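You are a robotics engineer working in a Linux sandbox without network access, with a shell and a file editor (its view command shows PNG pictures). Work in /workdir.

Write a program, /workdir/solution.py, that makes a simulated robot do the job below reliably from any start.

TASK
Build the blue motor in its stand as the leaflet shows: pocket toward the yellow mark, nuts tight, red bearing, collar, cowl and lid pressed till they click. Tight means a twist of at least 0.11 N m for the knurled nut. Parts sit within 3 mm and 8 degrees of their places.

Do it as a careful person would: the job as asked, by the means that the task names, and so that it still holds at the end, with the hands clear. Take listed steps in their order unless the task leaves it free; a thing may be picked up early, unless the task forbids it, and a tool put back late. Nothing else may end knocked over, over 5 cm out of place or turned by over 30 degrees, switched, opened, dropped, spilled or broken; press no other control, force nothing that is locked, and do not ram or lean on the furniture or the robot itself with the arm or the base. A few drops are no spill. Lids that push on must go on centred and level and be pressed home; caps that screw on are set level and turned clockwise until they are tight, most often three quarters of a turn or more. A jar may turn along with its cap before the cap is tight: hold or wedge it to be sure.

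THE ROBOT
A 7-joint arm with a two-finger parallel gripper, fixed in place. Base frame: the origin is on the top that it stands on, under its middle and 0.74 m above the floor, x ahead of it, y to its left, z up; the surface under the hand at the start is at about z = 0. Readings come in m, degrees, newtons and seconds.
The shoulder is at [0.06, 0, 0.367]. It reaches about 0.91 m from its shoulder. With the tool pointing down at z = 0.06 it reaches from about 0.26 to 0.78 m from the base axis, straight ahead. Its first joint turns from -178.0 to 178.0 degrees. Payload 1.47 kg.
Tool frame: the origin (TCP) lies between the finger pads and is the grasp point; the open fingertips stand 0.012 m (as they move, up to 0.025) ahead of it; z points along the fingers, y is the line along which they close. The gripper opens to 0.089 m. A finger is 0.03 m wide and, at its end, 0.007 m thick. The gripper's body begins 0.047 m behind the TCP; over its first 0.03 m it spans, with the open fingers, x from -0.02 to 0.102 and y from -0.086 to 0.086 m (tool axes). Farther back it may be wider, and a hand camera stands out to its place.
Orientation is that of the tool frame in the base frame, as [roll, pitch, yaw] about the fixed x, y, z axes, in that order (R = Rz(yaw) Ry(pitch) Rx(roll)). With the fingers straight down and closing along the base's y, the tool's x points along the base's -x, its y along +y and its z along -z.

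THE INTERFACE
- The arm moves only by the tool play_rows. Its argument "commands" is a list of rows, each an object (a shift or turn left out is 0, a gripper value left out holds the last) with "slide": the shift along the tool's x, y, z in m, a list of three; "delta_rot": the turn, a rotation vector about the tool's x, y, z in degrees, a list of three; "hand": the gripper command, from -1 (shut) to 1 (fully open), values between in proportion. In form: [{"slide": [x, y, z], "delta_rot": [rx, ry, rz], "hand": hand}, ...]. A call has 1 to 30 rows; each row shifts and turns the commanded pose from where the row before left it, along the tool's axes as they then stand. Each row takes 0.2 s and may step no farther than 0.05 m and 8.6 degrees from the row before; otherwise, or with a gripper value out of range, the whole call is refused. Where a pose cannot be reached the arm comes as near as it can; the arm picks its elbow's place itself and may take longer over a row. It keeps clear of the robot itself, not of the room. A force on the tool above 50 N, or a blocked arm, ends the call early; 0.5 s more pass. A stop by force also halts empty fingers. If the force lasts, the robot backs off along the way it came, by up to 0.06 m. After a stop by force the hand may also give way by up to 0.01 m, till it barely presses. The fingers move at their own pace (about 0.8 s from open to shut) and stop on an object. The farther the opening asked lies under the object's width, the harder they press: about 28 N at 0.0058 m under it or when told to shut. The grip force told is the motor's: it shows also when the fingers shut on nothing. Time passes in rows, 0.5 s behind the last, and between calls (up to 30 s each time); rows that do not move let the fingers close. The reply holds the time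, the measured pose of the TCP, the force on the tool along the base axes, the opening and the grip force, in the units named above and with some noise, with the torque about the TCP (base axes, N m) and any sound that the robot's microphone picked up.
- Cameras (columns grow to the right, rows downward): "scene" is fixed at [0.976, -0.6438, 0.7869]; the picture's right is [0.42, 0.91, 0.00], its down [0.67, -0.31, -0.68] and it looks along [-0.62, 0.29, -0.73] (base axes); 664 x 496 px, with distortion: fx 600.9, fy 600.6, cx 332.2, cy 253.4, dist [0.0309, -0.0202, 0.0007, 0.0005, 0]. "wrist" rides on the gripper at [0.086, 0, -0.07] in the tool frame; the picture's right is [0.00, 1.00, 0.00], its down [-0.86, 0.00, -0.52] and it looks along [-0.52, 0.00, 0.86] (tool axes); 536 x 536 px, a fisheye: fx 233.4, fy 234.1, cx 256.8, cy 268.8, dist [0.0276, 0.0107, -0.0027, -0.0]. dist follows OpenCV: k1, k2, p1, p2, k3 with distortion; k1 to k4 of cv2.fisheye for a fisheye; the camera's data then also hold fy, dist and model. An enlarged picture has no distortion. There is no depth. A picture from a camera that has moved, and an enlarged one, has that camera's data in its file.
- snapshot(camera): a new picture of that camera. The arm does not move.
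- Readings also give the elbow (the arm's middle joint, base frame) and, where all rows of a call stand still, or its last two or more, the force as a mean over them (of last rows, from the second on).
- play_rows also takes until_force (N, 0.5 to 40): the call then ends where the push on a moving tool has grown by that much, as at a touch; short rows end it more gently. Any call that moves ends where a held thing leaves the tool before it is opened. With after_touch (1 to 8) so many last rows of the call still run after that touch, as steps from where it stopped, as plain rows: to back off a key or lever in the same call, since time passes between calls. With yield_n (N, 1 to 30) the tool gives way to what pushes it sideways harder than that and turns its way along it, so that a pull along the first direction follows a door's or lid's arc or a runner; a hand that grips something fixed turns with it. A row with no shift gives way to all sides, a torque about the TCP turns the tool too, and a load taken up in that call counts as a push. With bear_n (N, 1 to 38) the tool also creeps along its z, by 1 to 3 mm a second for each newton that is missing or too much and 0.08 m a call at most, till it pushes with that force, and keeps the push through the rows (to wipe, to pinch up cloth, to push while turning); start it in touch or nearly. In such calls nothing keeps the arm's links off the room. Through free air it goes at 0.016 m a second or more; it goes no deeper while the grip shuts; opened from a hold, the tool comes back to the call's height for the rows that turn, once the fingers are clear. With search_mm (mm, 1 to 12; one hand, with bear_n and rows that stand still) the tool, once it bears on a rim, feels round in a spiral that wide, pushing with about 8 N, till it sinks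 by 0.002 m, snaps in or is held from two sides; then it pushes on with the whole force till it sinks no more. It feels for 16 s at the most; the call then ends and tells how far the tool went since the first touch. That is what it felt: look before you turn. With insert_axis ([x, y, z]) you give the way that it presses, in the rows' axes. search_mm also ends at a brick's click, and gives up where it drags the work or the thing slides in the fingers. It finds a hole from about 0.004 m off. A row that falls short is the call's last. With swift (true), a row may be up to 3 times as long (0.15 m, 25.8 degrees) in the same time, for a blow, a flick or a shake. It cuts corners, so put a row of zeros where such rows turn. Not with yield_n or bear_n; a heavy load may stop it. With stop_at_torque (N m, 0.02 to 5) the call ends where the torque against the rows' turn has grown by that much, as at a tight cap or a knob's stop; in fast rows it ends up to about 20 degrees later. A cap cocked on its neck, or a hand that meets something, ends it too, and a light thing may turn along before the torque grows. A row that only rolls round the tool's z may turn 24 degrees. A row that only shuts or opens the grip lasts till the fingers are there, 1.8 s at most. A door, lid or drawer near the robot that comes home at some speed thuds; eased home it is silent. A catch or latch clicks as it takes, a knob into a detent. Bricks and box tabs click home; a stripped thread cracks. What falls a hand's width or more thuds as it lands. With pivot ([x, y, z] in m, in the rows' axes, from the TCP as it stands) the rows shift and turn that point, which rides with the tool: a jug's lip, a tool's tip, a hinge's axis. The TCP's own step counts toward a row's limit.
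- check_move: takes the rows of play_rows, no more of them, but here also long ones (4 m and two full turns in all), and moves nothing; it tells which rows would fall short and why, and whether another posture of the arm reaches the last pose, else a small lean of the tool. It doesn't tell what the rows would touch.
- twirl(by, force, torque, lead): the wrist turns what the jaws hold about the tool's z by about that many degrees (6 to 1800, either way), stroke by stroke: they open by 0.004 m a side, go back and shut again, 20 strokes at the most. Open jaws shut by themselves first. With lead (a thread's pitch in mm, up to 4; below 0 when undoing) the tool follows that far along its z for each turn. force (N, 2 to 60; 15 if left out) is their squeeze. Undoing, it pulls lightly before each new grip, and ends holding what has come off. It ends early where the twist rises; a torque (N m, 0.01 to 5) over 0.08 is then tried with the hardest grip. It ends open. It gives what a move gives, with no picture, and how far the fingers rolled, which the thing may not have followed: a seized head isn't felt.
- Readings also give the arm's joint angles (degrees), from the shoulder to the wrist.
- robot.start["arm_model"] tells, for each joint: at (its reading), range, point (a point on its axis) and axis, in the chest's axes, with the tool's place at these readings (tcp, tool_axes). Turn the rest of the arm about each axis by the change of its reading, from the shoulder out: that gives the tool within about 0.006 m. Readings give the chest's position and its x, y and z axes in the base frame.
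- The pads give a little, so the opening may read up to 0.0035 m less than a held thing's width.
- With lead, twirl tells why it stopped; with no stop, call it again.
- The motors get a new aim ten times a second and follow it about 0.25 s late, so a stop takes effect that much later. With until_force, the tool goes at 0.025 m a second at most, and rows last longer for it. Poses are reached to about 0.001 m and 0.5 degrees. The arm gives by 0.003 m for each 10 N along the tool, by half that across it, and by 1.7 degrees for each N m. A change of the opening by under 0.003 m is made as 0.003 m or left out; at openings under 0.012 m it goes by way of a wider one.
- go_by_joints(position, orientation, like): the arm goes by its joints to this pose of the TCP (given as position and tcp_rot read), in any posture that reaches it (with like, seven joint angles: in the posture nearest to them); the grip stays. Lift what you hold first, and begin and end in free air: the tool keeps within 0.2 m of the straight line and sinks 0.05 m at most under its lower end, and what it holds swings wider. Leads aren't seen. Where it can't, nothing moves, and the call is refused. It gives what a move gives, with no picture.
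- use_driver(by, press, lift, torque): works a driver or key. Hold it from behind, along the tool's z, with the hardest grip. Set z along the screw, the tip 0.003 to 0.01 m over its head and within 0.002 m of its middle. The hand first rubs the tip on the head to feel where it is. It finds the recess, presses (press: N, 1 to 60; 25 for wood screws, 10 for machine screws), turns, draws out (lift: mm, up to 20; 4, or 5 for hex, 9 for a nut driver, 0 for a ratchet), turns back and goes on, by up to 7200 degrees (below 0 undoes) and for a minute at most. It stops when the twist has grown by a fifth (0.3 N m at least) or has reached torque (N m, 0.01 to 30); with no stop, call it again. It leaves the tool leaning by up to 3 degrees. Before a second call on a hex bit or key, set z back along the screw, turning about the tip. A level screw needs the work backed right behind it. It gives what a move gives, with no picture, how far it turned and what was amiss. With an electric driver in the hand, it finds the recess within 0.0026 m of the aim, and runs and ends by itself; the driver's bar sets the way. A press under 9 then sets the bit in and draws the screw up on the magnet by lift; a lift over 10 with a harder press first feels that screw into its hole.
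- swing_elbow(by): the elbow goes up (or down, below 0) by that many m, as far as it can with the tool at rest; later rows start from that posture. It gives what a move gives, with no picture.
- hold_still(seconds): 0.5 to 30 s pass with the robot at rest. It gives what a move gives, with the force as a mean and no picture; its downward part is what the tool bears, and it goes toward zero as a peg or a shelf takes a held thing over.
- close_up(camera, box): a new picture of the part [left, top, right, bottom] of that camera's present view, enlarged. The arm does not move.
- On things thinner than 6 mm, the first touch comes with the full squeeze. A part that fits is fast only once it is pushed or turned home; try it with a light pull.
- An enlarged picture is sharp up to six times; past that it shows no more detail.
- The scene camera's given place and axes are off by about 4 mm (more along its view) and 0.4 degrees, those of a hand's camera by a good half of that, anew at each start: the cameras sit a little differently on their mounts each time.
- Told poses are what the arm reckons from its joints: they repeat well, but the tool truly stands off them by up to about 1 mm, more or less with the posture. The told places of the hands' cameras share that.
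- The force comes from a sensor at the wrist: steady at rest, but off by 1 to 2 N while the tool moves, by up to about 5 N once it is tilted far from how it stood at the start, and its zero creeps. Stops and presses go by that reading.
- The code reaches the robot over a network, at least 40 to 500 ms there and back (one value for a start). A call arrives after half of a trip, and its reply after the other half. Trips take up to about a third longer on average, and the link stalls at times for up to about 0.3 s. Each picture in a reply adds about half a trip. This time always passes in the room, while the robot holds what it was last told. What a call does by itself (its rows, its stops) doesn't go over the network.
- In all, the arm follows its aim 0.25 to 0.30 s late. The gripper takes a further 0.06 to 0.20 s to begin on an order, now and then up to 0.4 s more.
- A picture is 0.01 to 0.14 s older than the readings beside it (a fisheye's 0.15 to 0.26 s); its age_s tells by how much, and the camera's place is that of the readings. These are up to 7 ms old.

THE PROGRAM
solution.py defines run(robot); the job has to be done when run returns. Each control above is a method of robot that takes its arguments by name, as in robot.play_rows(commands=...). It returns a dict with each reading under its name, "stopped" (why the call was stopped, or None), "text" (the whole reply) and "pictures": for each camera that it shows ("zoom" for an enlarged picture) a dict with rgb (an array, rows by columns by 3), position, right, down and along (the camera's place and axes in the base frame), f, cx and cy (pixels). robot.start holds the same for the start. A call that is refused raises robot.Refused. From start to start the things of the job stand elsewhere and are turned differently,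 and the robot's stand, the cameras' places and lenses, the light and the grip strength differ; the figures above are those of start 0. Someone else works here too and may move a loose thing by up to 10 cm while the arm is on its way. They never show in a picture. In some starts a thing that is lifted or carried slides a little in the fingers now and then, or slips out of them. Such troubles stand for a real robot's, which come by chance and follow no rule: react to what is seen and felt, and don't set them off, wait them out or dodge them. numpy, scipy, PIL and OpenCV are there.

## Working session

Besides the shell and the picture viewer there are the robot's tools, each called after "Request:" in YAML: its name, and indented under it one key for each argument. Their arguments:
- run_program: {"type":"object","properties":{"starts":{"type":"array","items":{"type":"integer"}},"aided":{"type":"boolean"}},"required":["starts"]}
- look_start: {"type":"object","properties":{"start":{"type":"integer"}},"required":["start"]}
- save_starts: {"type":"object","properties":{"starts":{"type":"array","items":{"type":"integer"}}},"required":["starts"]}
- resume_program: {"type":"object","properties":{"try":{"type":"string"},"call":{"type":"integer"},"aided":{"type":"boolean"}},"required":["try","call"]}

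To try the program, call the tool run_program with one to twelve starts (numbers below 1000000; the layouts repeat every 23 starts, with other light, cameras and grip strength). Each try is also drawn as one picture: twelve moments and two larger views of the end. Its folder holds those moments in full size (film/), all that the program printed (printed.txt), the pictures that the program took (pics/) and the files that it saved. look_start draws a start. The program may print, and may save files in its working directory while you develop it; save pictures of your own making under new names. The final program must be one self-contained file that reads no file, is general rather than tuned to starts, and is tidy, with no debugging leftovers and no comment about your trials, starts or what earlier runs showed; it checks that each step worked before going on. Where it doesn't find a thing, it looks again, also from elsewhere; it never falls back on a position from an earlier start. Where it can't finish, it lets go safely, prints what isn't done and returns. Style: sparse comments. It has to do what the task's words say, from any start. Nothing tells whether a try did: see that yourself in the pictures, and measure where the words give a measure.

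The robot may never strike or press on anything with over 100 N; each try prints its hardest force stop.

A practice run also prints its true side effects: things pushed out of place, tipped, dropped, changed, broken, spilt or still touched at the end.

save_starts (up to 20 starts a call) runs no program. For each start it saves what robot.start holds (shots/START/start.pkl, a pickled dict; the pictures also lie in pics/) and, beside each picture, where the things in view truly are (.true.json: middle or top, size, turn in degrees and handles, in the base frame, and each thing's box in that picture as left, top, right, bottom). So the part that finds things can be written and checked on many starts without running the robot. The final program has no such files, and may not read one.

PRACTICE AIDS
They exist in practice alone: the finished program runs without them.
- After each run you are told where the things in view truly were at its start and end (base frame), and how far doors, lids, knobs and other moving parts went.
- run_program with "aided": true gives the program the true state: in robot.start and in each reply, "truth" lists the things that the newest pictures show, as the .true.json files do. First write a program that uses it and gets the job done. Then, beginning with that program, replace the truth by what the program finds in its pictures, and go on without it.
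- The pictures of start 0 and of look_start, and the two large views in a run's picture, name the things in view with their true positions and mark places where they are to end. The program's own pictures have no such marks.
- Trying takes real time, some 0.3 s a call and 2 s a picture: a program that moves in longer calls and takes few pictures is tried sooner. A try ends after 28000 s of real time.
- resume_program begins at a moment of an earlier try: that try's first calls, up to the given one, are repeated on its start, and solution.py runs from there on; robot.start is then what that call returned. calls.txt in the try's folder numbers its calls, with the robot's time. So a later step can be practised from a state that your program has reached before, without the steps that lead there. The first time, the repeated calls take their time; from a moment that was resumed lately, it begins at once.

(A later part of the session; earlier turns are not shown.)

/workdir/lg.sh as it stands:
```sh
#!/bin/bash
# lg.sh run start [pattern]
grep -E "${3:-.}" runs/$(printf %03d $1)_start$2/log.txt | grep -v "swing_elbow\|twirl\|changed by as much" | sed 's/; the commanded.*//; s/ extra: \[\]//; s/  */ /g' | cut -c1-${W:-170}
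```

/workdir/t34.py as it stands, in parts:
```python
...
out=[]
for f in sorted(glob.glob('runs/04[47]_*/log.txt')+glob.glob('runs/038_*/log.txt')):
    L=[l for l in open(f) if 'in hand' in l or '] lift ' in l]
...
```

Request:
run_program:
  starts: [400,401,402,403,404,405,406,407,408,409,410,411]
  aided: true

```text
start 400: the program ran to its end; ended at 1026 s after 680 calls; force stops 0; side effects: none; picture: runs/048_start400/film.png
truly, at the start (base frame, m): drive end shield middle [0.209, -0.246, 0.04], turned 144.0 degrees; blue motor stator middle [0.38, -0.263, 0.025], turned -180.0 degrees; cage rotor middle [0.471, -0.282, 0.064], turned 0.0 degrees; bearing spacer middle [0.637, -0.255, 0.004], turned -103.0 degrees; green sealed bearing middle [0.456, -0.209, 0.004], turned 103.0 degrees; fan end shield middle [0.766, -0.27, 0.009], turned 53.0 degrees; cooling fan middle [0.825, -0.042, 0.006], turned 162.0 degrees; little yellow capacitor middle [0.311, -0.146, 0.022], turned 3.0 degrees; red sealed bearing middle [0.49, 0.025, 0.004], turned -6.0 degrees; knurled nut middle [0.347, 0.06, 0.007], turned 54.0 degrees; knurled nut middle [0.495, -0.214, 0.007], turned 86.0 degrees; knurled nut middle [0.398, -0.106, 0.007], turned -119.0 degrees; knurled nut middle [0.606, -0.308, 0.007], turned 160.0 degrees; fan collar middle [0.548, -0.28, 0.004], turned -3.0 degrees; blue fan cowl middle [0.631, -0.183, 0.018], turned 176.0 degrees; pocket lid middle [0.399, 0.003, 0.009], turned 43.0 degrees
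truly, at the end (base frame, m): drive end shield middle [0.5, -0.125, 0.08], turned 180.0 degrees; blue motor stator middle [0.5, -0.141, 0.074], turned 0.0 degrees; cage rotor middle [0.5, -0.125, 0.074], turned 35.0 degrees; green sealed bearing middle [0.501, -0.125, 0.101], turned 130.0 degrees; fan end shield middle [0.673, -0.253, 0.009], turned -154.0 degrees; cooling fan middle [0.825, -0.042, 0.006], turned 162.0 degrees; little yellow capacitor middle [0.311, -0.146, 0.022], turned 3.0 degrees; knurled nut middle [0.347, 0.06, 0.007], turned 54.0 degrees; knurled nut middle [0.545, -0.23, 0.007], turned 87.0 degrees; knurled nut middle [0.379, -0.109, 0.007], turned -120.0 degrees; knurled nut middle [0.606, -0.308, 0.007], turned 160.0 degrees; fan collar middle [0.548, -0.28, 0.004], turned -3.0 degrees; blue fan cowl middle [0.63, -0.183, 0.018], turned 173.0 degrees; pocket lid middle [0.399, 0.003, 0.009], turned 43.0 degrees; rotor rest middle [0.66, -0.065, 0.024], turned 0.0 degrees; leaflet middle [0.519, 0.194, 0.133], turned -1.0 degrees
Stopped: the fan end shield was not found. Not done: fan end shield, knurled nut, fan, collar, cowl, capacitor, lid
built 6 calls 680 real 947 cpu 175

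start 401: the program ran to its end; ended at 2070 s after 901 calls; force stops 0; side effects: none; picture: runs/048_start401/film.png
truly, at the start (base frame, m): drive end shield middle [0.244, -0.387, 0.04], turned 150.0 degrees; blue motor stator middle [0.127, -0.331, 0.025], turned -87.0 degrees; cage rotor middle [0.426, -0.212, 0.064], turned -37.0 degrees; bearing spacer middle [0.405, -0.508, 0.004], turned 40.0 degrees; green sealed bearing middle [0.434, -0.474, 0.004], turned 70.0 degrees; fan end shield middle [0.658, -0.528, 0.009], turned 62.0 degrees; cooling fan middle [0.543, -0.607, 0.006], turned -75.0 degrees; little yellow capacitor middle [0.403, -0.404, 0.022], turned 146.0 degrees; red sealed bearing middle [0.343, -0.175, 0.004], turned 92.0 degrees; knurled nut middle [0.295, -0.154, 0.007], turned -138.0 degrees; knurled nut middle [0.397, -0.256, 0.007], turned 45.0 degrees; knurled nut middle [0.193, -0.264, 0.007], turned -47.0 degrees; knurled nut middle [0.286, -0.455, 0.007], turned -57.0 degrees; fan collar middle [0.579, -0.408, 0.004], turned 63.0 degrees; blue fan cowl middle [0.321, -0.52, 0.018], turned 80.0 degrees; pocket lid middle [0.232, -0.286, 0.009], turned 153.0 degrees
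truly, at the end (base frame, m): drive end shield middle [0.336, -0.3, 0.08], turned 135.0 degrees; blue motor stator middle [0.325, -0.312, 0.074], turned -44.0 degrees; fan end shield middle [0.337, -0.3, 0.105], turned 45.0 degrees; cooling fan middle [0.337, -0.3, 0.121], turned -68.0 degrees; knurled nut middle [0.299, -0.3, 0.114], turned -170.0 degrees; knurled nut middle [0.336, -0.263, 0.114], turned 6.0 degrees; knurled nut middle [0.374, -0.3, 0.114], turned -79.0 degrees; knurled nut middle [0.337, -0.338, 0.114], turned -67.0 degrees; blue fan cowl middle [0.337, -0.3, 0.125], turned 98.0 degrees; pocket lid middle [0.303, -0.335, 0.092], turned 107.0 degrees; rotor rest middle [0.492, -0.371, 0.024], turned -45.0 degrees; leaflet middle [0.616, -0.108, 0.133], turned -45.0 degrees
built 16 calls 901 real 1583 cpu 121

start 402: the program ran to its end; ended at 2422 s after 1501 calls; force stops 0; side effects: none; picture: runs/048_start402/film.png
truly, at the start (base frame, m): drive end shield middle [0.232, -0.117, 0.04], turned 49.0 degrees; blue motor stator middle [0.464, 0.093, 0.025], turned 126.0 degrees; cage rotor middle [0.587, -0.096, 0.064], turned -2.0 degrees; bearing spacer middle [0.349, 0.122, 0.004], turned 53.0 degrees; green sealed bearing middle [0.685, -0.108, 0.004], turned 19.0 degrees; fan end shield middle [0.762, -0.026, 0.009], turned 87.0 degrees; cooling fan middle [0.757, -0.136, 0.006], turned -31.0 degrees; little yellow capacitor middle [0.506, -0.053, 0.022], turned -62.0 degrees; red sealed bearing middle [0.467, -0.126, 0.004], turned -143.0 degrees; knurled nut middle [0.431, -0.044, 0.007], turned 37.0 degrees; knurled nut middle [0.639, -0.004, 0.007], turned -69.0 degrees; knurled nut middle [0.317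, -0.038, 0.007], turned -175.0 degrees; knurled nut middle [0.64, 0.159, 0.007], turned 130.0 degrees; fan collar middle [0.383, -0.126, 0.004], turned -169.0 degrees; blue fan cowl middle [0.895, -0.098, 0.018], turned 104.0 degrees; pocket lid middle [0.275, 0.097, 0.009], turned -14.0 degrees
truly, at the end (base frame, m): drive end shield middle [0.551, 0.025, 0.08], turned 90.0 degrees; blue motor stator middle [0.551, 0.009, 0.074], turned 1.0 degrees; cage rotor middle [0.551, 0.025, 0.074], turned 10.0 degrees; fan end shield middle [0.551, 0.026, 0.105], turned 89.0 degrees; cooling fan middle [0.551, 0.025, 0.121], turned -19.0 degrees; little yellow capacitor middle [0.416, 0.01, 0.022], turned -54.0 degrees; knurled nut middle [0.524, -0.001, 0.114], turned 14.0 degrees; knurled nut middle [0.577, 0.052, 0.114], turned -119.0 degrees; knurled nut middle [0.577, -0.001, 0.114], turned 163.0 degrees; knurled nut middle [0.524, 0.052, 0.114], turned 83.0 degrees; fan collar middle [0.401, 0.054, 0.008], turned -33.0 degrees; blue fan cowl middle [0.895, -0.098, 0.018], turned 104.0 degrees; pocket lid middle [0.275, 0.097, 0.009], turned -14.0 degrees
Stopped: the collar could not be picked up. Not done: collar, cowl, capacitor, lid
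built 12 calls 1501 real 2105 cpu 334

start 403: the program ran to its end; ended at 2275 s after 1075 calls; force stops 0; side effects: none; picture: runs/048_start403/film.png
truly, at the start (base frame, m): drive end shield middle [0.335, 0.336, 0.04], turned 43.0 degrees; blue motor stator middle [0.227, 0.241, 0.025], turned -38.0 degrees; cage rotor middle [0.437, 0.685, 0.064], turned 29.0 degrees; bearing spacer middle [0.471, 0.49, 0.004], turned 1.0 degrees; green sealed bearing middle [0.236, 0.6, 0.004], turned -132.0 degrees; fan end shield middle [0.415, 0.376, 0.009], turned -52.0 degrees; cooling fan middle [0.602, 0.531, 0.006], turned -44.0 degrees; little yellow capacitor middle [0.031, 0.434, 0.022], turned 10.0 degrees; red sealed bearing middle [0.392, 0.537, 0.004], turned 11.0 degrees; knurled nut middle [0.178, 0.505, 0.007], turned -173.0 degrees; knurled nut middle [0.57, 0.485, 0.007], turned 62.0 degrees; knurled nut middle [0.19, 0.319, 0.007], turned 35.0 degrees; knurled nut middle [0.242, 0.39, 0.007], turned 160.0 degrees; fan collar middle [0.461, 0.339, 0.004], turned 142.0 degrees; blue fan cowl middle [0.532, 0.58, 0.018], turned 146.0 degrees; pocket lid middle [0.176, 0.372, 0.009], turned 101.0 degrees
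truly, at the end (base frame, m): drive end shield middle [0.301, 0.477, 0.08], turned 45.0 degrees; blue motor stator middle [0.313, 0.466, 0.074], turned 46.0 degrees; fan end shield middle [0.301, 0.478, 0.105], turned -45.0 degrees; cooling fan middle [0.301, 0.477, 0.121], turned -51.0 degrees; knurled nut middle [0.301, 0.44, 0.114], turned 128.0 degrees; knurled nut middle [0.339, 0.477, 0.114], turned 35.0 degrees; knurled nut middle [0.264, 0.477, 0.114], turned -10.0 degrees; knurled nut middle [0.301, 0.515, 0.114], turned 151.0 degrees; blue fan cowl middle [0.301, 0.478, 0.125], turned 133.0 degrees; pocket lid middle [0.337, 0.444, 0.092], turned -17.0 degrees; rotor rest middle [0.371, 0.633, 0.024], turned 45.0 degrees; leaflet middle [-0.011, 0.611, 0.133], turned 48.0 degrees
built 16 calls 1075 real 1725 cpu 120

start 404: the program ran to its end; ended at 3351 s after 2143 calls; force stops 0; side effects: pressed on wally+ with the arm or base; picture: runs/048_start404/film.png
truly, at the start (base frame, m): drive end shield middle [0.158, -0.322, 0.04], turned -92.0 degrees; blue motor stator middle [0.171, -0.185, 0.025], turned 12.0 degrees; cage rotor middle [0.717, -0.206, 0.064], turned -93.0 degrees; bearing spacer middle [0.281, -0.142, 0.004], turned -53.0 degrees; green sealed bearing middle [0.531, -0.305, 0.004], turned 123.0 degrees; fan end shield middle [0.452, -0.027, 0.009], turned 0.0 degrees; cooling fan middle [0.341, -0.189, 0.006], turned 143.0 degrees; little yellow capacitor middle [0.3, -0.294, 0.022], turned -87.0 degrees; red sealed bearing middle [0.219, -0.038, 0.004], turned -41.0 degrees; knurled nut middle [0.358, -0.123, 0.007], turned 128.0 degrees; knurled nut middle [0.329, -0.068, 0.007], turned 167.0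 degrees; knurled nut middle [0.526, -0.216, 0.007], turned 145.0 degrees; knurled nut middle [0.739, -0.357, 0.007], turned -109.0 degrees; fan collar middle [0.49, -0.254, 0.004], turned 120.0 degrees; blue fan cowl middle [0.747, -0.29, 0.018], turned -164.0 degrees; pocket lid middle [0.314, -0.024, 0.009], turned 6.0 degrees
truly, at the end (base frame, m): drive end shield middle [0.449, -0.175, 0.08], turned -90.0 degrees; blue motor stator middle [0.449, -0.191, 0.074], turned -1.0 degrees; cage rotor middle [0.45, -0.175, 0.074], turned -79.0 degrees; green sealed bearing middle [0.45, -0.175, 0.101], turned 155.0 degrees; fan end shield middle [0.45, -0.175, 0.105], turned -1.0 degrees; cooling fan middle [0.341, -0.189, 0.006], turned 143.0 degrees; little yellow capacitor middle [0.3, -0.294, 0.022], turned -87.0 degrees; knurled nut middle [0.436, -0.017, 0.009], turned -174.0 degrees; knurled nut middle [0.423, -0.201, 0.114], turned -165.0 degrees; knurled nut middle [0.476, -0.148, 0.114], turned 122.0 degrees; knurled nut middle [0.423, -0.148, 0.114], turned -106.0 degrees; fan collar middle [0.375, -0.294, 0.004], turned 49.0 degrees; blue fan cowl middle [0.747, -0.29, 0.018], turned -164.0 degrees; pocket lid middle [0.314, -0.024, 0.009], turned 6.0 degrees; rotor rest middle [0.61, -0.115, 0.024], turned 0.0 degrees; leaflet middle [0.53, 0.136, 0.133], turned 0.0 degrees
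Stopped: the knurled nut could not be picked up. Not done: knurled nut, fan, collar, cowl, capacitor, lid
built 10 calls 2143 real 2944 cpu 820

start 405: the program ran to its end; ended at 2066 s after 1013 calls; force stops 0; side effects: none; picture: runs/048_start405/film.png
truly, at the start (base frame, m): drive end shield middle [0.328, -0.132, 0.04], turned -48.0 degrees; blue motor stator middle [0.11, -0.18, 0.025], turned 146.0 degrees; cage rotor middle [0.658, 0.011, 0.064], turned -19.0 degrees; bearing spacer middle [0.419, -0.244, 0.004], turned -42.0 degrees; green sealed bearing middle [0.227, -0.157, 0.004], turned 144.0 degrees; fan end shield middle [0.684, -0.296, 0.009], turned -176.0 degrees; cooling fan middle [0.678, -0.168, 0.006], turned 10.0 degrees; little yellow capacitor middle [0.192, -0.015, 0.022], turned 172.0 degrees; red sealed bearing middle [0.524, -0.03, 0.004], turned -108.0 degrees; knurled nut middle [0.288, -0.006, 0.007], turned 64.0 degrees; knurled nut middle [0.208, -0.243, 0.007], turned -171.0 degrees; knurled nut middle [0.379, -0.226, 0.007], turned -152.0 degrees; knurled nut middle [0.445, -0.285, 0.007], turned -94.0 degrees; fan collar middle [0.429, -0.321, 0.004], turned -103.0 degrees; blue fan cowl middle [0.825, -0.265, 0.018], turned 110.0 degrees; pocket lid middle [0.544, -0.23, 0.009], turned -128.0 degrees
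truly, at the end (base frame, m): drive end shield middle [0.45, -0.125, 0.08], turned -90.0 degrees; blue motor stator middle [0.45, -0.142, 0.074], turned 0.0 degrees; fan end shield middle [0.451, -0.125, 0.105], turned 180.0 degrees; cooling fan middle [0.45, -0.125, 0.121], turned 103.0 degrees; knurled nut middle [0.424, -0.099, 0.114], turned 37.0 degrees; knurled nut middle [0.477, -0.152, 0.114], turned -136.0 degrees; knurled nut middle [0.477, -0.099, 0.114], turned -158.0 degrees; knurled nut middle [0.424, -0.152, 0.114], turned -73.0 degrees; blue fan cowl middle [0.451, -0.125, 0.125], turned 137.0 degrees; pocket lid middle [0.45, -0.174, 0.092], turned 168.0 degrees; rotor rest middle [0.61, -0.065, 0.024], turned 0.0 degrees; leaflet middle [0.413, 0.178, 0.133], turned -5.0 degrees
built 16 calls 1013 real 1502 cpu 84

start 406: the program ran to its end; ended at 2403 s after 1472 calls; force stops 0; side effects: none; picture: runs/048_start406/film.png
truly, at the start (base frame, m): drive end shield middle [0.172, -0.39, 0.04], turned -82.0 degrees; blue motor stator middle [0.273, -0.306, 0.025], turned -93.0 degrees; cage rotor middle [0.49, -0.154, 0.064], turned -152.0 degrees; bearing spacer middle [0.52, -0.302, 0.004], turned 56.0 degrees; green sealed bearing middle [0.442, -0.342, 0.004], turned -39.0 degrees; fan end shield middle [0.726, -0.219, 0.009], turned -171.0 degrees; cooling fan middle [0.359, -0.205, 0.006], turned 179.0 degrees; little yellow capacitor middle [0.299, -0.143, 0.022], turned 123.0 degrees; red sealed bearing middle [0.545, -0.352, 0.004], turned -46.0 degrees; knurled nut middle [0.08, -0.328, 0.007], turned 51.0 degrees; knurled nut middle [0.492, -0.427, 0.007], turned -87.0 degrees; knurled nut middle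 [0.617, -0.269, 0.007], turned -141.0 degrees; knurled nut middle [0.199, -0.215, 0.007], turned 40.0 degrees; fan collar middle [0.714, -0.322, 0.004], turned -100.0 degrees; blue fan cowl middle [0.803, -0.318, 0.018], turned 137.0 degrees; pocket lid middle [0.532, -0.053, 0.009], turned -145.0 degrees
truly, at the end (base frame, m): drive end shield middle [0.45, -0.225, 0.08], turned -90.0 degrees; blue motor stator middle [0.45, -0.242, 0.074], turned -1.0 degrees; cage rotor middle [0.45, -0.226, 0.074], turned -133.0 degrees; green sealed bearing middle [0.45, -0.225, 0.101], turned 13.0 degrees; fan end shield middle [0.45, -0.225, 0.105], turned 179.0 degrees; cooling fan middle [0.27, -0.211, 0.006], turned 168.0 degrees; little yellow capacitor middle [0.299, -0.143, 0.022], turned 123.0 degrees; knurled nut middle [0.423, -0.199, 0.114], turned 108.0 degrees; knurled nut middle [0.476, -0.199, 0.114], turned -91.0 degrees; knurled nut middle [0.586, -0.256, 0.008], turned -150.0 degrees; knurled nut middle [0.423, -0.252, 0.114], turned 80.0 degrees; fan collar middle [0.714, -0.322, 0.004], turned -100.0 degrees; blue fan cowl middle [0.803, -0.318, 0.018], turned 137.0 degrees; pocket lid middle [0.532, -0.053, 0.009], turned -145.0 degrees; rotor rest middle [0.61, -0.165, 0.024], turned 0.0 degrees; leaflet middle [0.476, 0.106, 0.133], turned -6.0 degrees
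Stopped: the knurled nut could not be picked up. Not done: knurled nut, fan, collar, cowl, capacitor, lid
built 10 calls 1472 real 2050 cpu 394

start 407: the program ran to its end; ended at 2005 s after 868 calls; force stops 0; side effects: none; picture: runs/048_start407/film.png
truly, at the start (base frame, m): drive end shield middle [0.272, -0.028, 0.04], turned -84.0 degrees; blue motor stator middle [0.118, -0.222, 0.025], turned -173.0 degrees; cage rotor middle [0.592, 0.019, 0.064], turned -143.0 degrees; bearing spacer middle [0.376, -0.14, 0.004], turned -94.0 degrees; green sealed bearing middle [0.509, 0.035, 0.004], turned 16.0 degrees; fan end shield middle [0.584, -0.224, 0.009], turned -65.0 degrees; cooling fan middle [0.385, -0.014, 0.006], turned 167.0 degrees; little yellow capacitor middle [0.527, -0.063, 0.022], turned 73.0 degrees; red sealed bearing middle [0.322, -0.177, 0.004], turned 131.0 degrees; knurled nut middle [0.299, -0.228, 0.007], turned -62.0 degrees; knurled nut middle [0.324, -0.284, 0.007], turned -35.0 degrees; knurled nut middle [0.479, -0.252, 0.007], turned -70.0 degrees; knurled nut middle [0.658, -0.179, 0.007], turned 84.0 degrees; fan collar middle [0.375, -0.196, 0.004], turned 49.0 degrees; blue fan cowl middle [0.7, -0.253, 0.018], turned -134.0 degrees; pocket lid middle [0.202, -0.189, 0.009], turned 86.0 degrees
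truly, at the end (base frame, m): drive end shield middle [0.45, -0.125, 0.08], turned -90.0 degrees; blue motor stator middle [0.451, -0.141, 0.074], turned 1.0 degrees; fan end shield middle [0.451, -0.124, 0.105], turned 0.0 degrees; cooling fan middle [0.451, -0.125, 0.121], turned 57.0 degrees; knurled nut middle [0.424, -0.152, 0.114], turned -32.0 degrees; knurled nut middle [0.424, -0.099, 0.114], turned -11.0 degrees; knurled nut middle [0.477, -0.098, 0.114], turned -79.0 degrees; knurled nut middle [0.477, -0.151, 0.114], turned 83.0 degrees; blue fan cowl middle [0.451, -0.124, 0.125], turned -113.0 degrees; pocket lid middle [0.452, -0.174, 0.092], turned 50.0 degrees; rotor rest middle [0.61, -0.065, 0.024], turned 0.0 degrees; leaflet middle [0.525, 0.197, 0.133], turned -9.0 degrees
built 16 calls 868 real 1570 cpu 112

start 408: the program ran to its end; ended at 463 s after 280 calls; force stops 0; side effects: none; picture: runs/048_start408/film.png
truly, at the start (base frame, m): drive end shield middle [0.29, 0.065, 0.04], turned -32.0 degrees; blue motor stator middle [0.29, 0.204, 0.025], turned 124.0 degrees; cage rotor middle [0.45, 0.343, 0.064], turned -3.0 degrees; bearing spacer middle [0.196, 0.428, 0.004], turned -107.0 degrees; green sealed bearing middle [0.291, 0.469, 0.004], turned 88.0 degrees; fan end shield middle [0.505, 0.58, 0.009], turned 7.0 degrees; cooling fan middle [0.686, 0.522, 0.006], turned -75.0 degrees; little yellow capacitor middle [0.116, 0.245, 0.022], turned 126.0 degrees; red sealed bearing middle [0.197, 0.253, 0.004], turned -92.0 degrees; knurled nut middle [0.27, 0.418, 0.007], turned 73.0 degrees; knurled nut middle [0.456, 0.258, 0.007], turned 27.0 degrees; knurled nut middle [0.487, 0.411, 0.007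], turned -6.0 degrees; knurled nut middle [0.471, 0.498, 0.007], turned -171.0 degrees; fan collar middle [0.337, 0.152, 0.004], turned -54.0 degrees; blue fan cowl middle [0.604, 0.482, 0.018], turned -23.0 degrees; pocket lid middle [0.116, 0.4, 0.009], turned 78.0 degrees
truly, at the end (base frame, m): drive end shield middle [0.3, 0.336, 0.08], turned 45.0 degrees; blue motor stator middle [0.311, 0.324, 0.074], turned -138.0 degrees; cage rotor middle [0.45, 0.343, 0.064], turned -3.0 degrees; bearing spacer middle [0.196, 0.428, 0.004], turned -107.0 degrees; green sealed bearing middle [0.291, 0.469, 0.004], turned 88.0 degrees; fan end shield middle [0.505, 0.58, 0.009], turned 7.0 degrees; cooling fan middle [0.686, 0.522, 0.006], turned -75.0 degrees; little yellow capacitor middle [0.109, 0.273, 0.022], turned 129.0 degrees; red sealed bearing middle [0.3, 0.336, 0.048], turned -122.0 degrees; knurled nut middle [0.237, 0.463, 0.007], turned 78.0 degrees; knurled nut middle [0.456, 0.258, 0.007], turned 27.0 degrees; knurled nut middle [0.487, 0.411, 0.007], turned -6.0 degrees; knurled nut middle [0.471, 0.498, 0.007], turned -171.0 degrees; fan collar middle [0.337, 0.152, 0.004], turned -54.0 degrees; blue fan cowl middle [0.604, 0.482, 0.018], turned -23.0 degrees; pocket lid middle [0.116, 0.4, 0.009], turned 78.0 degrees
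Stopped: the pocket is not to be seen. Not done: stator, rotor, spacer, green bearing, fan end shield, knurled nut, fan, collar, cowl, capacitor, lid
built 3 calls 280 real 519 cpu 66

start 409: the program ran to its end; ended at 2662 s after 1054 calls; force stops 0; side effects: none; picture: runs/048_start409/film.png
truly, at the start (base frame, m): drive end shield middle [0.108, 0.374, 0.04], turned 129.0 degrees; blue motor stator middle [0.23, 0.276, 0.025], turned -126.0 degrees; cage rotor middle [0.273, 0.48, 0.064], turned 137.0 degrees; bearing spacer middle [0.223, 0.514, 0.004], turned -27.0 degrees; green sealed bearing middle [0.044, 0.422, 0.004], turned 61.0 degrees; fan end shield middle [0.341, 0.726, 0.009], turned -9.0 degrees; cooling fan middle [0.567, 0.469, 0.006], turned -163.0 degrees; little yellow capacitor middle [0.222, 0.186, 0.022], turned 38.0 degrees; red sealed bearing middle [0.034, 0.246, 0.004], turned 15.0 degrees; knurled nut middle [0.123, 0.453, 0.007], turned -51.0 degrees; knurled nut middle [0.258, 0.658, 0.007], turned -53.0 degrees; knurled nut middle [0.339, 0.501, 0.007], turned -160.0 degrees; knurled nut middle [0.382, 0.439, 0.007], turned 157.0 degrees; fan collar middle [0.429, 0.603, 0.004], turned 15.0 degrees; blue fan cowl middle [0.461, 0.484, 0.018], turned 145.0 degrees; pocket lid middle [0.334, 0.362, 0.009], turned 82.0 degrees
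truly, at the end (base frame, m): drive end shield middle [0.23, 0.406, 0.08], turned 135.0 degrees; blue motor stator middle [0.242, 0.395, 0.074], turned 44.0 degrees; cage rotor middle [0.23, 0.407, 0.074], turned 116.0 degrees; fan end shield middle [0.23, 0.407, 0.105], turned -45.0 degrees; cooling fan middle [0.567, 0.469, 0.006], turned -163.0 degrees; little yellow capacitor middle [0.222, 0.186, 0.022], turned 38.0 degrees; knurled nut middle [0.193, 0.407, 0.114], turned -146.0 degrees; knurled nut middle [0.258, 0.658, 0.007], turned -53.0 degrees; knurled nut middle [0.23, 0.444, 0.114], turned 69.0 degrees; knurled nut middle [0.23, 0.369, 0.114], turned 41.0 degrees; fan collar middle [0.505, 0.552, 0.004], turned 4.0 degrees; blue fan cowl middle [0.461, 0.484, 0.018], turned 145.0 degrees; pocket lid middle [0.334, 0.362, 0.009], turned 82.0 degrees; rotor rest middle [0.301, 0.562, 0.024], turned 45.0 degrees; leaflet middle [0.038, 0.696, 0.133], turned 47.0 degrees
Stopped: a nut is not tight. Not done: knurled nut, fan, collar, cowl, capacitor, lid
built 10 calls 1054 real 1901 cpu 117

start 410: the program ran to its end; ended at 2096 s after 1111 calls; force stops 0; side effects: none; picture: runs/048_start410/film.png
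truly, at the start (base frame, m): drive end shield middle [0.484, 0.125, 0.04], turned 118.0 degrees; blue motor stator middle [0.369, 0.22, 0.025], turned -130.0 degrees; cage rotor middle [0.643, 0.571, 0.064], turned 169.0 degrees; bearing spacer middle [0.409, 0.349, 0.004], turned -150.0 degrees; green sealed bearing middle [0.62, 0.404, 0.004], turned -30.0 degrees; fan end shield middle [0.609, 0.239, 0.009], turned -117.0 degrees; cooling fan middle [0.464, 0.518, 0.006], turned -23.0 degrees; little yellow capacitor middle [0.395, 0.452, 0.022], turned 100.0 degrees; red sealed bearing middle [0.377, 0.401, 0.004], turned -106.0 degrees; knurled nut middle [0.44, 0.253, 0.007], turned 146.0 degrees; knurled nut middle [0.731, 0.277, 0.007], turned -77.0 degrees; knurled nut middle [0.385, 0.298, 0.007], turned 36.0 degrees; knurled nut middle [0.685, 0.26, 0.007], turned 69.0 degrees; fan collar middle [0.672, 0.392, 0.004], turned 60.0 degrees; blue fan cowl middle [0.712, 0.522, 0.018], turned -19.0 degrees; pocket lid middle [0.368, 0.083, 0.009], turned -45.0 degrees
truly, at the end (base frame, m): drive end shield middle [0.513, 0.336, 0.08], turned 44.0 degrees; blue motor stator middle [0.524, 0.324, 0.074], turned 45.0 degrees; cage rotor middle [0.513, 0.336, 0.074], turned -168.0 degrees; fan end shield middle [0.512, 0.336, 0.105], turned -47.0 degrees; cooling fan middle [0.464, 0.518, 0.006], turned -23.0 degrees; little yellow capacitor middle [0.395, 0.452, 0.022], turned 100.0 degrees; knurled nut middle [0.513, 0.373, 0.114], turned 129.0 degrees; knurled nut middle [0.55, 0.335, 0.114], turned -92.0 degrees; knurled nut middle [0.512, 0.298, 0.114], turned 24.0 degrees; knurled nut middle [0.475, 0.336, 0.114], turned 47.0 degrees; fan collar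 middle [0.672, 0.392, 0.004], turned 60.0 degrees; blue fan cowl middle [0.34, 0.371, 0.018], turned -2.0 degrees; pocket lid middle [0.368, 0.083, 0.009], turned -45.0 degrees; leaflet middle [0.222, 0.484, 0.133], turned 46.0 degrees; rotor rest middle [0.583, 0.491, 0.024], turned 45.0 degrees
Stopped: the arm was stopped: out of reach. Not done: fan, collar, cowl, capacitor, lid
built 11 calls 1111 real 1688 cpu 163

start 411: the program ran to its end; ended at 1938 s after 633 calls; force stops 0; side effects: none; picture: runs/048_start411/film.png
truly, at the start (base frame, m): drive end shield middle [0.503, -0.128, 0.04], turned 0.0 degrees; blue motor stator middle [0.203, -0.038, 0.025], turned -1.0 degrees; cage rotor middle [0.832, -0.088, 0.064], turned 157.0 degrees; bearing spacer middle [0.574, -0.161, 0.004], turned 64.0 degrees; green sealed bearing middle [0.852, -0.196, 0.004], turned -65.0 degrees; fan end shield middle [0.727, -0.152, 0.009], turned -14.0 degrees; cooling fan middle [0.837, 0.026, 0.006], turned 2.0 degrees; little yellow capacitor middle [0.354, 0.166, 0.022], turned -44.0 degrees; red sealed bearing middle [0.459, 0.174, 0.004], turned 139.0 degrees; knurled nut middle [0.389, 0.023, 0.007], turned 113.0 degrees; knurled nut middle [0.587, -0.219, 0.007], turned -50.0 degrees; knurled nut middle [0.311, 0.022, 0.007], turned -156.0 degrees; knurled nut middle [0.76, -0.031, 0.007], turned -134.0 degrees; fan collar middle [0.395, -0.204, 0.004], turned -15.0 degrees; blue fan cowl middle [0.674, -0.064, 0.018], turned 174.0 degrees; pocket lid middle [0.407, -0.134, 0.009], turned -21.0 degrees
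truly, at the end (base frame, m): drive end shield middle [0.501, -0.025, 0.08], turned 0.0 degrees; blue motor stator middle [0.501, -0.042, 0.074], turned 0.0 degrees; cage rotor middle [0.501, -0.025, 0.074], turned 166.0 degrees; green sealed bearing middle [0.501, -0.025, 0.101], turned -48.0 degrees; fan end shield middle [0.501, -0.025, 0.105], turned -2.0 degrees; cooling fan middle [0.837, 0.026, 0.006], turned 2.0 degrees; little yellow capacitor middle [0.354, 0.166, 0.022], turned -44.0 degrees; knurled nut middle [0.528, 0.002, 0.114], turned 44.0 degrees; knurled nut middle [0.587, -0.219, 0.007], turned -50.0 degrees; knurled nut middle [0.311, 0.022, 0.007], turned -156.0 degrees; knurled nut middle [0.76, -0.031, 0.007], turned -134.0 degrees; fan collar middle [0.395, -0.204, 0.004], turned -15.0 degrees; blue fan cowl middle [0.674, -0.064, 0.018], turned 174.0 degrees; pocket lid middle [0.409, -0.138, 0.009], turned -22.0 degrees; rotor rest middle [0.66, 0.035, 0.024], turned 0.0 degrees; leaflet middle [0.446, 0.316, 0.133], turned -1.0 degrees
Stopped: a nut is not tight. Not done: knurled nut, fan, collar, cowl, capacitor, lid
built 8 calls 633 real 1315 cpu 63
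```

```bash
cd /workdir; for f in runs/048_*/log.txt; do grep -H -E "TROUBLE|\] after" $f | sed 's/runs\/048_start//; s/\/log.txt//; s/TROUBLE Slipped(.test.)//; s/  */ /g' | awk '{printf "%s ", $0; if ($0 ~ /after/) print ""}' | sed -E 's/ [0-9]+:\[[0-9]+\] after TRUE/ ->/; s/ yaw.*//' | cut -c1-170; done
```

```text
400:[135] TROUBLE Slipped('a part slipped out of the fingers') drive end shield [-278.5 -101.7 25.2] -> [-310.8 -125. 40. ] z[0.0, 0.079] tilt0
400:[259] stator [-108.7 -129.9 185. ] -> [-125.8 -99. 25. ] z[0.0, 0.05] tilt0
400:[290] stator [ -82.3 -111.7 235.4] -> [-100.8 -108. 25. ] z[0.0, 0.05] tilt0
400:[324] stator [ -98.8 -106.1 224.9] -> [-149.8 -144. 25. ] z[0.0, 0.05] tilt0
400:[414] TROUBLE Slipped('a part slipped out of the fingers') spacer [ 103. -123. 24.7] -> [ 110.2 -125. 4. ] z[0.0, 0.007] tilt0
400:[443] spacer [ 89.8 -120.3 143.4] -> [ 99.2 -129. 4. ] z[0.0, 0.007] tilt0
400:[528] TROUBLE Slipped('a part slipped out of the fingers') fan end shield [ -89.1 -150.5 11.3] -> [-128.8 -120. 305. ] z[0.285, 0.325] tilt22
401:[95] lid [-105.2 -33.9 124.7] -> [-92.5 -52.8 9. ] z[0.0, 0.018] tilt0
401:[344] green bearing [ 95.5 -48.4 244. ] -> [107.7 -94.2 4. ] z[0.0, 0.007] tilt180
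401:[405] fan end shield [261.7 -29.2 112.9] -> [279.4 -12.6 9. ] z[0.0, 0.017] tilt0
402:[219] stator [-113.2 44.7 225.3] -> [-119.1 40. 25. ] z[0.0, 0.05] tilt0
402:[245] TROUBLE Slipped('a part slipped out of the fingers') stator [-149.2 59.8 134. ] -> [-156.1 67. 25. ] z[0.0, 0.05] tilt0
402:[313] rotor [ 32.1 -109.3 223.4] -> [ 35. -120.9 64. ] z[0.0, 0.128] tilt0
402:[342] rotor [ 36.2 -121. 154.2] -> [ 34. -120.9 64. ] z[0.0, 0.128] tilt0
402:[395] TROUBLE Slipped('a part slipped out of the fingers') spacer [-167.7 68.8 25.6] -> [-183.1 83. 4. ] z[0.0, 0.007] tilt0
402:[776] TROUBLE Slipped('a part slipped out of the fingers') collar [-154.5 -99.9 24.4] -> [-157.1 -105. 4. ] z[0.0, 0.008] tilt0
402:[806] collar [-112.1 -45.3 242.5] -> [-177.1 -17. 4. ] z[0.0, 0.008] tilt180
402:[839] collar [-150.6 31. 213.2] -> [-149.1 29. 8. ] z[-0.001, 0.016] tilt90
403:[81] drive end shield [ -75.5 -124.6 154.3] -> [ -71. -129.6 40. ] z[0.0, 0.079] tilt0
403:[295] green bearing [ 0.2 107.2 243.1] -> [ 1.8 182.3 4. ] z[0.0, 0.007] tilt180
403:[363] fan end shield [ 2. -151.3 115.9] -> [ -1.6 -153.6 9. ] z[0.0, 0.017] tilt0
403:[396] fan end shield [ -0.1 -150.1 172.3] -> [ 2.6 -143.7 9. ] z[0.0, 0.017] tilt0
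403:[425] fan end shield [ 2.8 -144.8 186. ] -> [ 1.9 -143. 9. ] z[0.0, 0.017] tilt0
403:[543] knurled nut [-83.2 69.9 154.3] -> [-61.8 33.8 13. ] z[0.006, 0.02] tilt0
403:[576] knurled nut [-120.2 60.7 130.1] -> [-98.6 52.1 7. ] z[0.0, 0.014] tilt0
403:[789] fan [124.7 -55.3 114.8] -> [129.8 -77.2 6. ] z[0.0, 0.012] tilt0
403:[913] cowl [109.4 -26.8 242.6] -> [123.5 -29.8 18. ] z[0.0, 0.036] tilt0
403:[990] capacitor [-138. 50.3 125. ] -> [-147.4 71.2 22. ] z[0.0, 0.044] tilt0
404:[106] collar [ 27.2 -99.3 115. ] -> [ 45.7 -89.9 4. ] z[0.0, 0.008] tilt0
404:[134] collar [ 30.7 -104.9 129.9] -> [ 45.7 -92.9 4. ] z[0.0, 0.008] tilt180
404:[196] red bearing [-209.9 -29.3 114.8] -> [-207.3 -9.9 4. ] z[0.0, 0.008] tilt0
404:[328] rotor [187.5 -21.8 223.1] -> [202.7 -22.9 64. ] z[0.0, 0.128] tilt0
404:[394] spacer [-72.8 17.4 243.5] -> [-80.3 4.1 4. ] z[0.0, 0.007] tilt180
404:[425] TROUBLE Blocked('the arm was stopped: stopped in row 10: the arm was blocked (upper arm on something outside); the commanded pose is now the measured one') None
404:[426] TROUBLE Blocked('the arm was stopped: stopped in row 4: the arm was blocked (upper arm on something outside); the commanded pose is now the measured one') None 
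404:[427] TROUBLE Blocked('the arm was stopped: stopped in row 4: the arm was blocked (upper arm on something outside); the commanded pose is now the measured one') None 
404:[452] spacer [-121.1 29.7 229.2] -> [-122.3 57.1 4. ] z[0.0, 0.007] tilt0
404:[571] knurled nut [ 0.7 119.9 244.3] -> [-14.3 162.1 9. ] z[-0.004, 0.021] tilt56
404:[1463] collar [ 44.9 -120.5 128.6] -> [ -75.3 -118.9 4. ] z[0.0, 0.008] tilt180
405:[81] drive end shield [-108.6 -5.7 154.2] -> [-111.1 -4.6 40. ] z[0.0, 0.079] tilt0
405:[165] red bearing [ 3.7 94.5 223.6] -> [ 1.8 113.5 4. ] z[0.0, 0.008] tilt0
405:[195] red bearing [ 2.3 113.2 209.6] -> [ 0.8 115.5 4. ] z[0.0, 0.008] tilt0
405:[696] fan [119.2 -30. 243.1] -> [155.9 -5.3 6. ] z[0.0, 0.012] tilt0
405:[823] cowl [152. -52.9 115.1] -> [164. -83.3 18. ] z[0.0, 0.036] tilt0
405:[920] capacitor [-106.4 -78.2 145.9] -> [-128. -90.7 22. ] z[0.0, 0.044] tilt0
406:[85] spacer [106.4 -76.2 115.9] -> [ 85.9 -79.4 4. ] z[0.0, 0.007] tilt0
406:[137] drive end shield [-145.4 -163.2 154.6] -> [-170. -165.6 40. ] z[0.0, 0.079] tilt0
406:[202] red bearing [ 28. -107.2 223.6] -> [ 33.9 -112.4 4. ] z[0.0, 0.008] tilt0
406:[411] fan end shield [ 160. -118.7 125.3] -> [ 178. -119.3 9. ] z[0.0, 0.017] tilt0
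406:[443] fan end shield [ 31.1 -119.8 192.1] -> [ 49. -126.4 9. ] z[0.0, 0.017] tilt0
406:[506] knurled nut [130.3 -8.9 134.8] -> [146.9 -28.3 8. ] z[-0.001, 0.017] tilt90
406:[1085] knurled nut [135.5 -28.9 114.9] -> [135.9 -30.3 8. ] z[-0.001, 0.017] tilt90
407:[178] red bearing [-107.8 -27.3 223.7] -> [-121.7 -29. 4. ] z[0.0, 0.008] tilt0
407:[659] fan [-10.6 63.6 243.1] -> [-17.8 104. 6. ] z[0.0, 0.012] tilt0
408:[207] stator [-84.2 -20.8 224.7] -> [-219.5 -34.9 25. ] z[0.0, 0.05] tilt180
409:[119] TROUBLE Slipped('a part slipped out of the fingers') drive end shield [-117.6 57.1 27.1] -> [-98.4 56.9 40. ] z[0.0, 0.079] tilt0
409:[223] stator [ -73.4 -132.3 154.7] -> [ -57.3 -107.1 25. ] z[0.0, 0.05] tilt0
409:[253] stator [ -63.8 -138.8 124.6] -> [ -35.4 -124.8 25. ] z[0.0, 0.05] tilt0
409:[407] TROUBLE Slipped('a part slipped out of the fingers') fan end shield [191.6 147.9 34.8] -> [209.1 142.6 18. ] z[-0.003, 0.038] tilt22
409:[476] fan end shield [ 27.6 137.7 242.8] -> [ 38. 148.2 9. ] z[0.0, 0.017] tilt0
409:[543] knurled nut [ 17.4 118. 115.1] -> [ 6.9 121.3 8. ] z[-0.003, 0.019] tilt90
409:[654] knurled nut [-28.3 -66.9 242.4] -> [ 27.5 25.8 114. ] z[0.107, 0.121] tilt0
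409:[738] knurled nut [-26.7 53.6 243.4] -> [-28.4 111.4 8. ] z[-0.002, 0.019] tilt90
409:[892] knurled nut [ 62. 127.6 140.3] -> [52.2 93. 7. ] z[0.0, 0.014] tilt180
410:[103] cowl [-100.8 148.7 113.7] -> [-98.1 146.3 18. ] z[0.0, 0.036] tilt0
410:[157] drive end shield [-105.8 -65.3 154.2] -> [-105.9 -75. 42. ] z[0.0, 0.085] tilt5
410:[377] spacer [-148.5 30.2 243.5] -> [-139.2 -3.5 4. ] z[0.0, 0.007] tilt0
410:[409] spacer [-120.5 30.2 155.2] -> [-143.4 -14.9 4. ] z[0.0, 0.007] tilt180
410:[646] knurled nut [-149.6 -30.1 243. ] -> [-139.2 7.8 7. ] z[0.0, 0.014] tilt180
410:[676] knurled nut [-106.9 29.6 243. ] -> [-122.2 44.5 8. ] z[-0.003, 0.019] tilt90
410:[908] TROUBLE Blocked('the arm was stopped: out of reach') None None 410:[908] after None 
410:[916] TROUBLE Blocked('the arm was stopped: out of reach') None None 410:[916] after None 
410:[938] TROUBLE Blocked('the arm was stopped: out of reach') None None 410:[938] after None 
410:[1016] TROUBLE Blocked('the arm was stopped: out of reach') None None 410:[1016] after None 
410:[1045] TROUBLE Blocked('the arm was stopped: out of reach') None None 410:[1045] after None 
410:[1095] TROUBLE Blocked('the arm was stopped: out of reach') None None 410:[1095] after None 
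411:[182] stator [-87. -17.6 224.4] -> [-104.9 -46.8 25. ] z[0.0, 0.05] tilt0
411:[316] TROUBLE Slipped('a part slipped out of the fingers') spacer [120. 0.2 81.5] -> [111. -22.9 4. ] z[0.0, 0.007] tilt0
411:[471] TROUBLE Slipped('a part slipped out of the fingers') knurled nut [-32.3 97.7 65.5] -> [ 72.4 123.9 7. ] z[0.0, 0.014] tilt180
```

```bash
cd /workdir && W=210 ./lg.sh 48 404 | awk -F'[][]' '$2>385 && $2<460' | grep -v "^\[.*after\|\* play"; sed -n 418,432p runs/048_start404/calls.txt | tr '\n' ';'; grep -h "swing_elbow" runs/048_start404/log.txt | cut -c1-200 | head -8; echo; W=200 ./lg.sh 48 410 | awk -F'[][]' '$2>880 && $2<1020' | grep -v "after\|sweep" | cut -c1-190 | head -24
```

```text
[387] lift spacer [-169.1 32.8 0. ] cost 0.0 tilt 0 roll 0 w 14.7 [ 0. -0. 26.8] 
[389] in hand space d [-0.3 0.1 0. ] q 0.77 [-169.2 32.7 0. ] w 14.7 TRUE [-169.3 33.1 4. ] z[0.0, 0.007] tilt0 yaw-53.0
[389] via [-169.2 32.7] [-120. 30.] [-0.6 0.3]
[394] TROUBLE Slipped('test') spacer [-72.8 17.4 243.5]
[403] sweep [-72.8 17.4 0. ]
[408] measure spacer LEAN 20 [-79.8 4.7 0. ] 0.60 TRUE [-80.3 4.1 4. ] z[0.0, 0.007] tilt180 yaw22.0 extra: [('colla', 0.3, [-289.0, 48.0])]
[419] lift spacer [-80.7 5.1 0. ] cost 12.7 tilt 30 roll 40 w 14.7 [-13.7 -0. 26.1] 
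[420] via [-81.9 4.8] [-120. 30.] [-181.2 -29.9]
[424] set_down [-179.8 -30.4 0. ]
[425] TROUBLE Blocked('the arm was stopped: stopped in row 10: the arm was blocked (upper arm on something outside)
[426] TROUBLE Blocked('the arm was stopped: stopped in row 4: the arm was blocked (upper arm on something outside)
[427] TROUBLE Blocked('the arm was stopped: stopped in row 4: the arm was blocked (upper arm on something outside)
[433] measure spacer [-179.6 -30.6 0. ] 1.00 TRUE [-179.3 -30.9 4. ] z[0.0, 0.007] tilt180 yaw7.0 extra: [('colla', 0.3, [-289.0, 48.0])]
[445] lift spacer [-179.5 -30.5 0. ] cost 0.0 tilt 0 roll 0 w 14.7 [-0.2 -0. 26.8] 
[447] in hand space d [-0.1 0.2 0. ] q 0.76 [-179.7 -30.7 0. ] w 14.7 TRUE [-179.3 -30.9 4. ] z[0.0, 0.007] tilt180 yaw7.0
[447] via [-179.4 -30.8] [-120. 30.] [-0.3 0.3]
[452] TROUBLE Slipped('test') spacer [-121.1 29.7 229.2]
418 671.0 s play_rows;419 672.1 s hold_still;420 672.2 s check_move;421 678.6 s play_rows;422 684.8 s play_rows;423 685.9 s play_rows;424 687.0 s play_rows;425 691.3 s play_rows;426 693.7 s play_rows;427 696.1 s play_rows;428 698.6 s play_rows;429 700.5 s swing_elbow;430 701.6 s hold_still;431 701.7 s close_up;432 702.0 s close_up;[411]    * swing_elbow {'by': 0.2} out of reach, approached as far as the arm can: row 1
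[429]    * swing_elbow {'by': 0.2} out of reach, approached as far as the arm can: row 1 | hardest press of base, trunk or arm so far: 115 N | stops so far: 3
[436]    * swing_elbow {'by': 0.2} out of reach, approached as far as the arm can: row 1 | hardest press of base, trunk or arm so far: 115 N | stops so far: 3
[456]    * swing_elbow {'by': 0.2} out of reach, approached as far as the arm can: row 1 | hardest press of base, trunk or arm so far: 115 N | stops so far: 3
[470]    * swing_elbow {'by': 0.2} out of reach, approached as far as the arm can: row 1 | hardest press of base, trunk or arm so far: 115 N | stops so far: 3
[736]    * swing_elbow {'by': 0.2} out of reach, approached as far as the arm can: row 1 | hardest press of base, trunk or arm so far: 115 N | stops so far: 3
[784]    * swing_elbow {'by': 0.2} out of reach, approached as far as the arm can: row 1 | hardest press of base, trunk or arm so far: 115 N | stops so far: 3
[791]    * swing_elbow {'by': 0.2} out of reach, approached as far as the arm can: row 1 | hardest press of base, trunk or arm so far: 115 N | stops so far: 3

[885] measure fan [ 93.3 164.1 0. ] 0.96 TRUE [ 93.5 162.6 6. ] z[0.0, 0.012] tilt0 yaw-23.0
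[886] * check_move {} would fall short: row 2, 3, 4, 5, 6, 7, 12 (row 2: joint 1 at its end (1 is at the shoulder); short by 0.014 m and 6.0 degrees; another posture of the arm reaches the l
[886] lift FAIL fan [ 93.3 164.1 0. ] cost 0.7 tilt 0 roll -40 w 0.0 None infTRUE [ 93.5 162.6 6. ] z[0.0, 0.012] tilt0 yaw-23.0
[892] measure fan [ 93.4 164.1 0. ] 0.96 TRUE [ 93.5 162.6 6. ] z[0.0, 0.012] tilt0 yaw-23.0
[893] * check_move {} would fall short: row 2, 3, 4, 5, 6, 11 (row 2: joint 1 at its end (1 is at the shoulder); short by 0.016 m and 8.0 degrees; another posture of the arm reaches the last
[893] lift FAIL fan [ 93.4 164.1 0. ] cost 0.7 tilt 0 roll 40 w 0.0 None infTRUE [ 93.5 162.6 6. ] z[0.0, 0.012] tilt0 yaw-23.0
[899] measure fan [ 93.5 164. 0. ] 0.96 TRUE [ 93.5 162.6 6. ] z[0.0, 0.012] tilt0 yaw-23.0
[900] * check_move {} would fall short: row 2, 3, 4, 5, 6, 7, 8, 9, 13 (row 2: joint 1 at its end (1 is at the shoulder); short by 0.01 m and 7.0 degrees; another posture of the arm reaches 
[900] lift FAIL fan [ 93.5 164. 0. ] cost 1.0 tilt 0 roll -60 w 0.0 None infTRUE [ 93.5 162.6 6. ] z[0.0, 0.012] tilt0 yaw-23.0
[906] measure fan [ 93.4 164.2 0. ] 0.96 TRUE [ 93.5 162.6 6. ] z[0.0, 0.012] tilt0 yaw-23.0
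[907] * check_move {} would fall short: row 2, 3, 4, 5, 6, 7, 8, 9, 10, 11, 15 (row 2: joint 1 at its end (1 is at the shoulder); short by 0.009 m and 8.0 degrees; another posture of the arm
[907] lift FAIL fan [ 93.4 164.2 0. ] cost 1.3 tilt 0 roll -80 w 0.0 None infTRUE [ 93.5 162.6 6. ] z[0.0, 0.012] tilt0 yaw-23.0
[908] * play_rows {} out of reach, approached as far as the arm can: row 2 (row 2: joint 1 at its end (1 is at the shoulder); short by 0.003 m and 1.0 degrees)
[908] TROUBLE Blocked('the arm was stopped: out of reach') None None
[914] measure fan [ 93.4 164.1 0. ] 0.96 TRUE [ 93.5 162.6 6. ] z[0.0, 0.012] tilt0 yaw-23.0
[915] * check_move {} would fall short: row 2, 3, 4, 5, 6, 7, 8, 9, 10, 11, 12, 13, 14, 17, 19 (row 2: joint 1 at its end (1 is at the shoulder); short by 0.007 m and 7.0 degrees; another po
[915] lift FAIL fan [ 93.4 164.1 0. ] cost 1.7 tilt 0 roll -100 w 0.0 None infTRUE [ 93.5 162.6 6. ] z[0.0, 0.012] tilt0 yaw-23.0
[916] * play_rows {} out of reach, approached as far as the arm can: row 2 (row 2: joint 1 at its end (1 is at the shoulder); short by 0.004 m and 1.0 degrees)
[916] TROUBLE Blocked('the arm was stopped: out of reach') None None
[922] measure fan [ 93.4 164. 0. ] 0.96 TRUE [ 93.5 162.6 6. ] z[0.0, 0.012] tilt0 yaw-23.0
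[923] * check_move {} would fall short: row 2, 3, 4, 5, 6, 7, 8, 9, 10, 11, 12, 13, 14, 15, 16, 19, 21 (row 2: joint 1 at its end (1 is at the shoulder); short by 0.004 m and 5.0 degrees; an
[923] lift FAIL fan [ 93.4 164. 0. ] cost 2.0 tilt 0 roll -120 w 0.0 None infTRUE [ 93.5 162.6 6. ] z[0.0, 0.012] tilt0 yaw-23.0
[929] measure fan [ 93.3 164.2 0. ] 0.96 TRUE [ 93.5 162.6 6. ] z[0.0, 0.012] tilt0 yaw-23.0
[930] * check_move {} would fall short: row 2, 3, 4, 5, 6, 7, 8, 9, 10, 13, 16, 20, 21 (row 2: joint 1 at its end (1 is at the shoulder); short by 0.005 m and 7.0 degrees; another posture of
```

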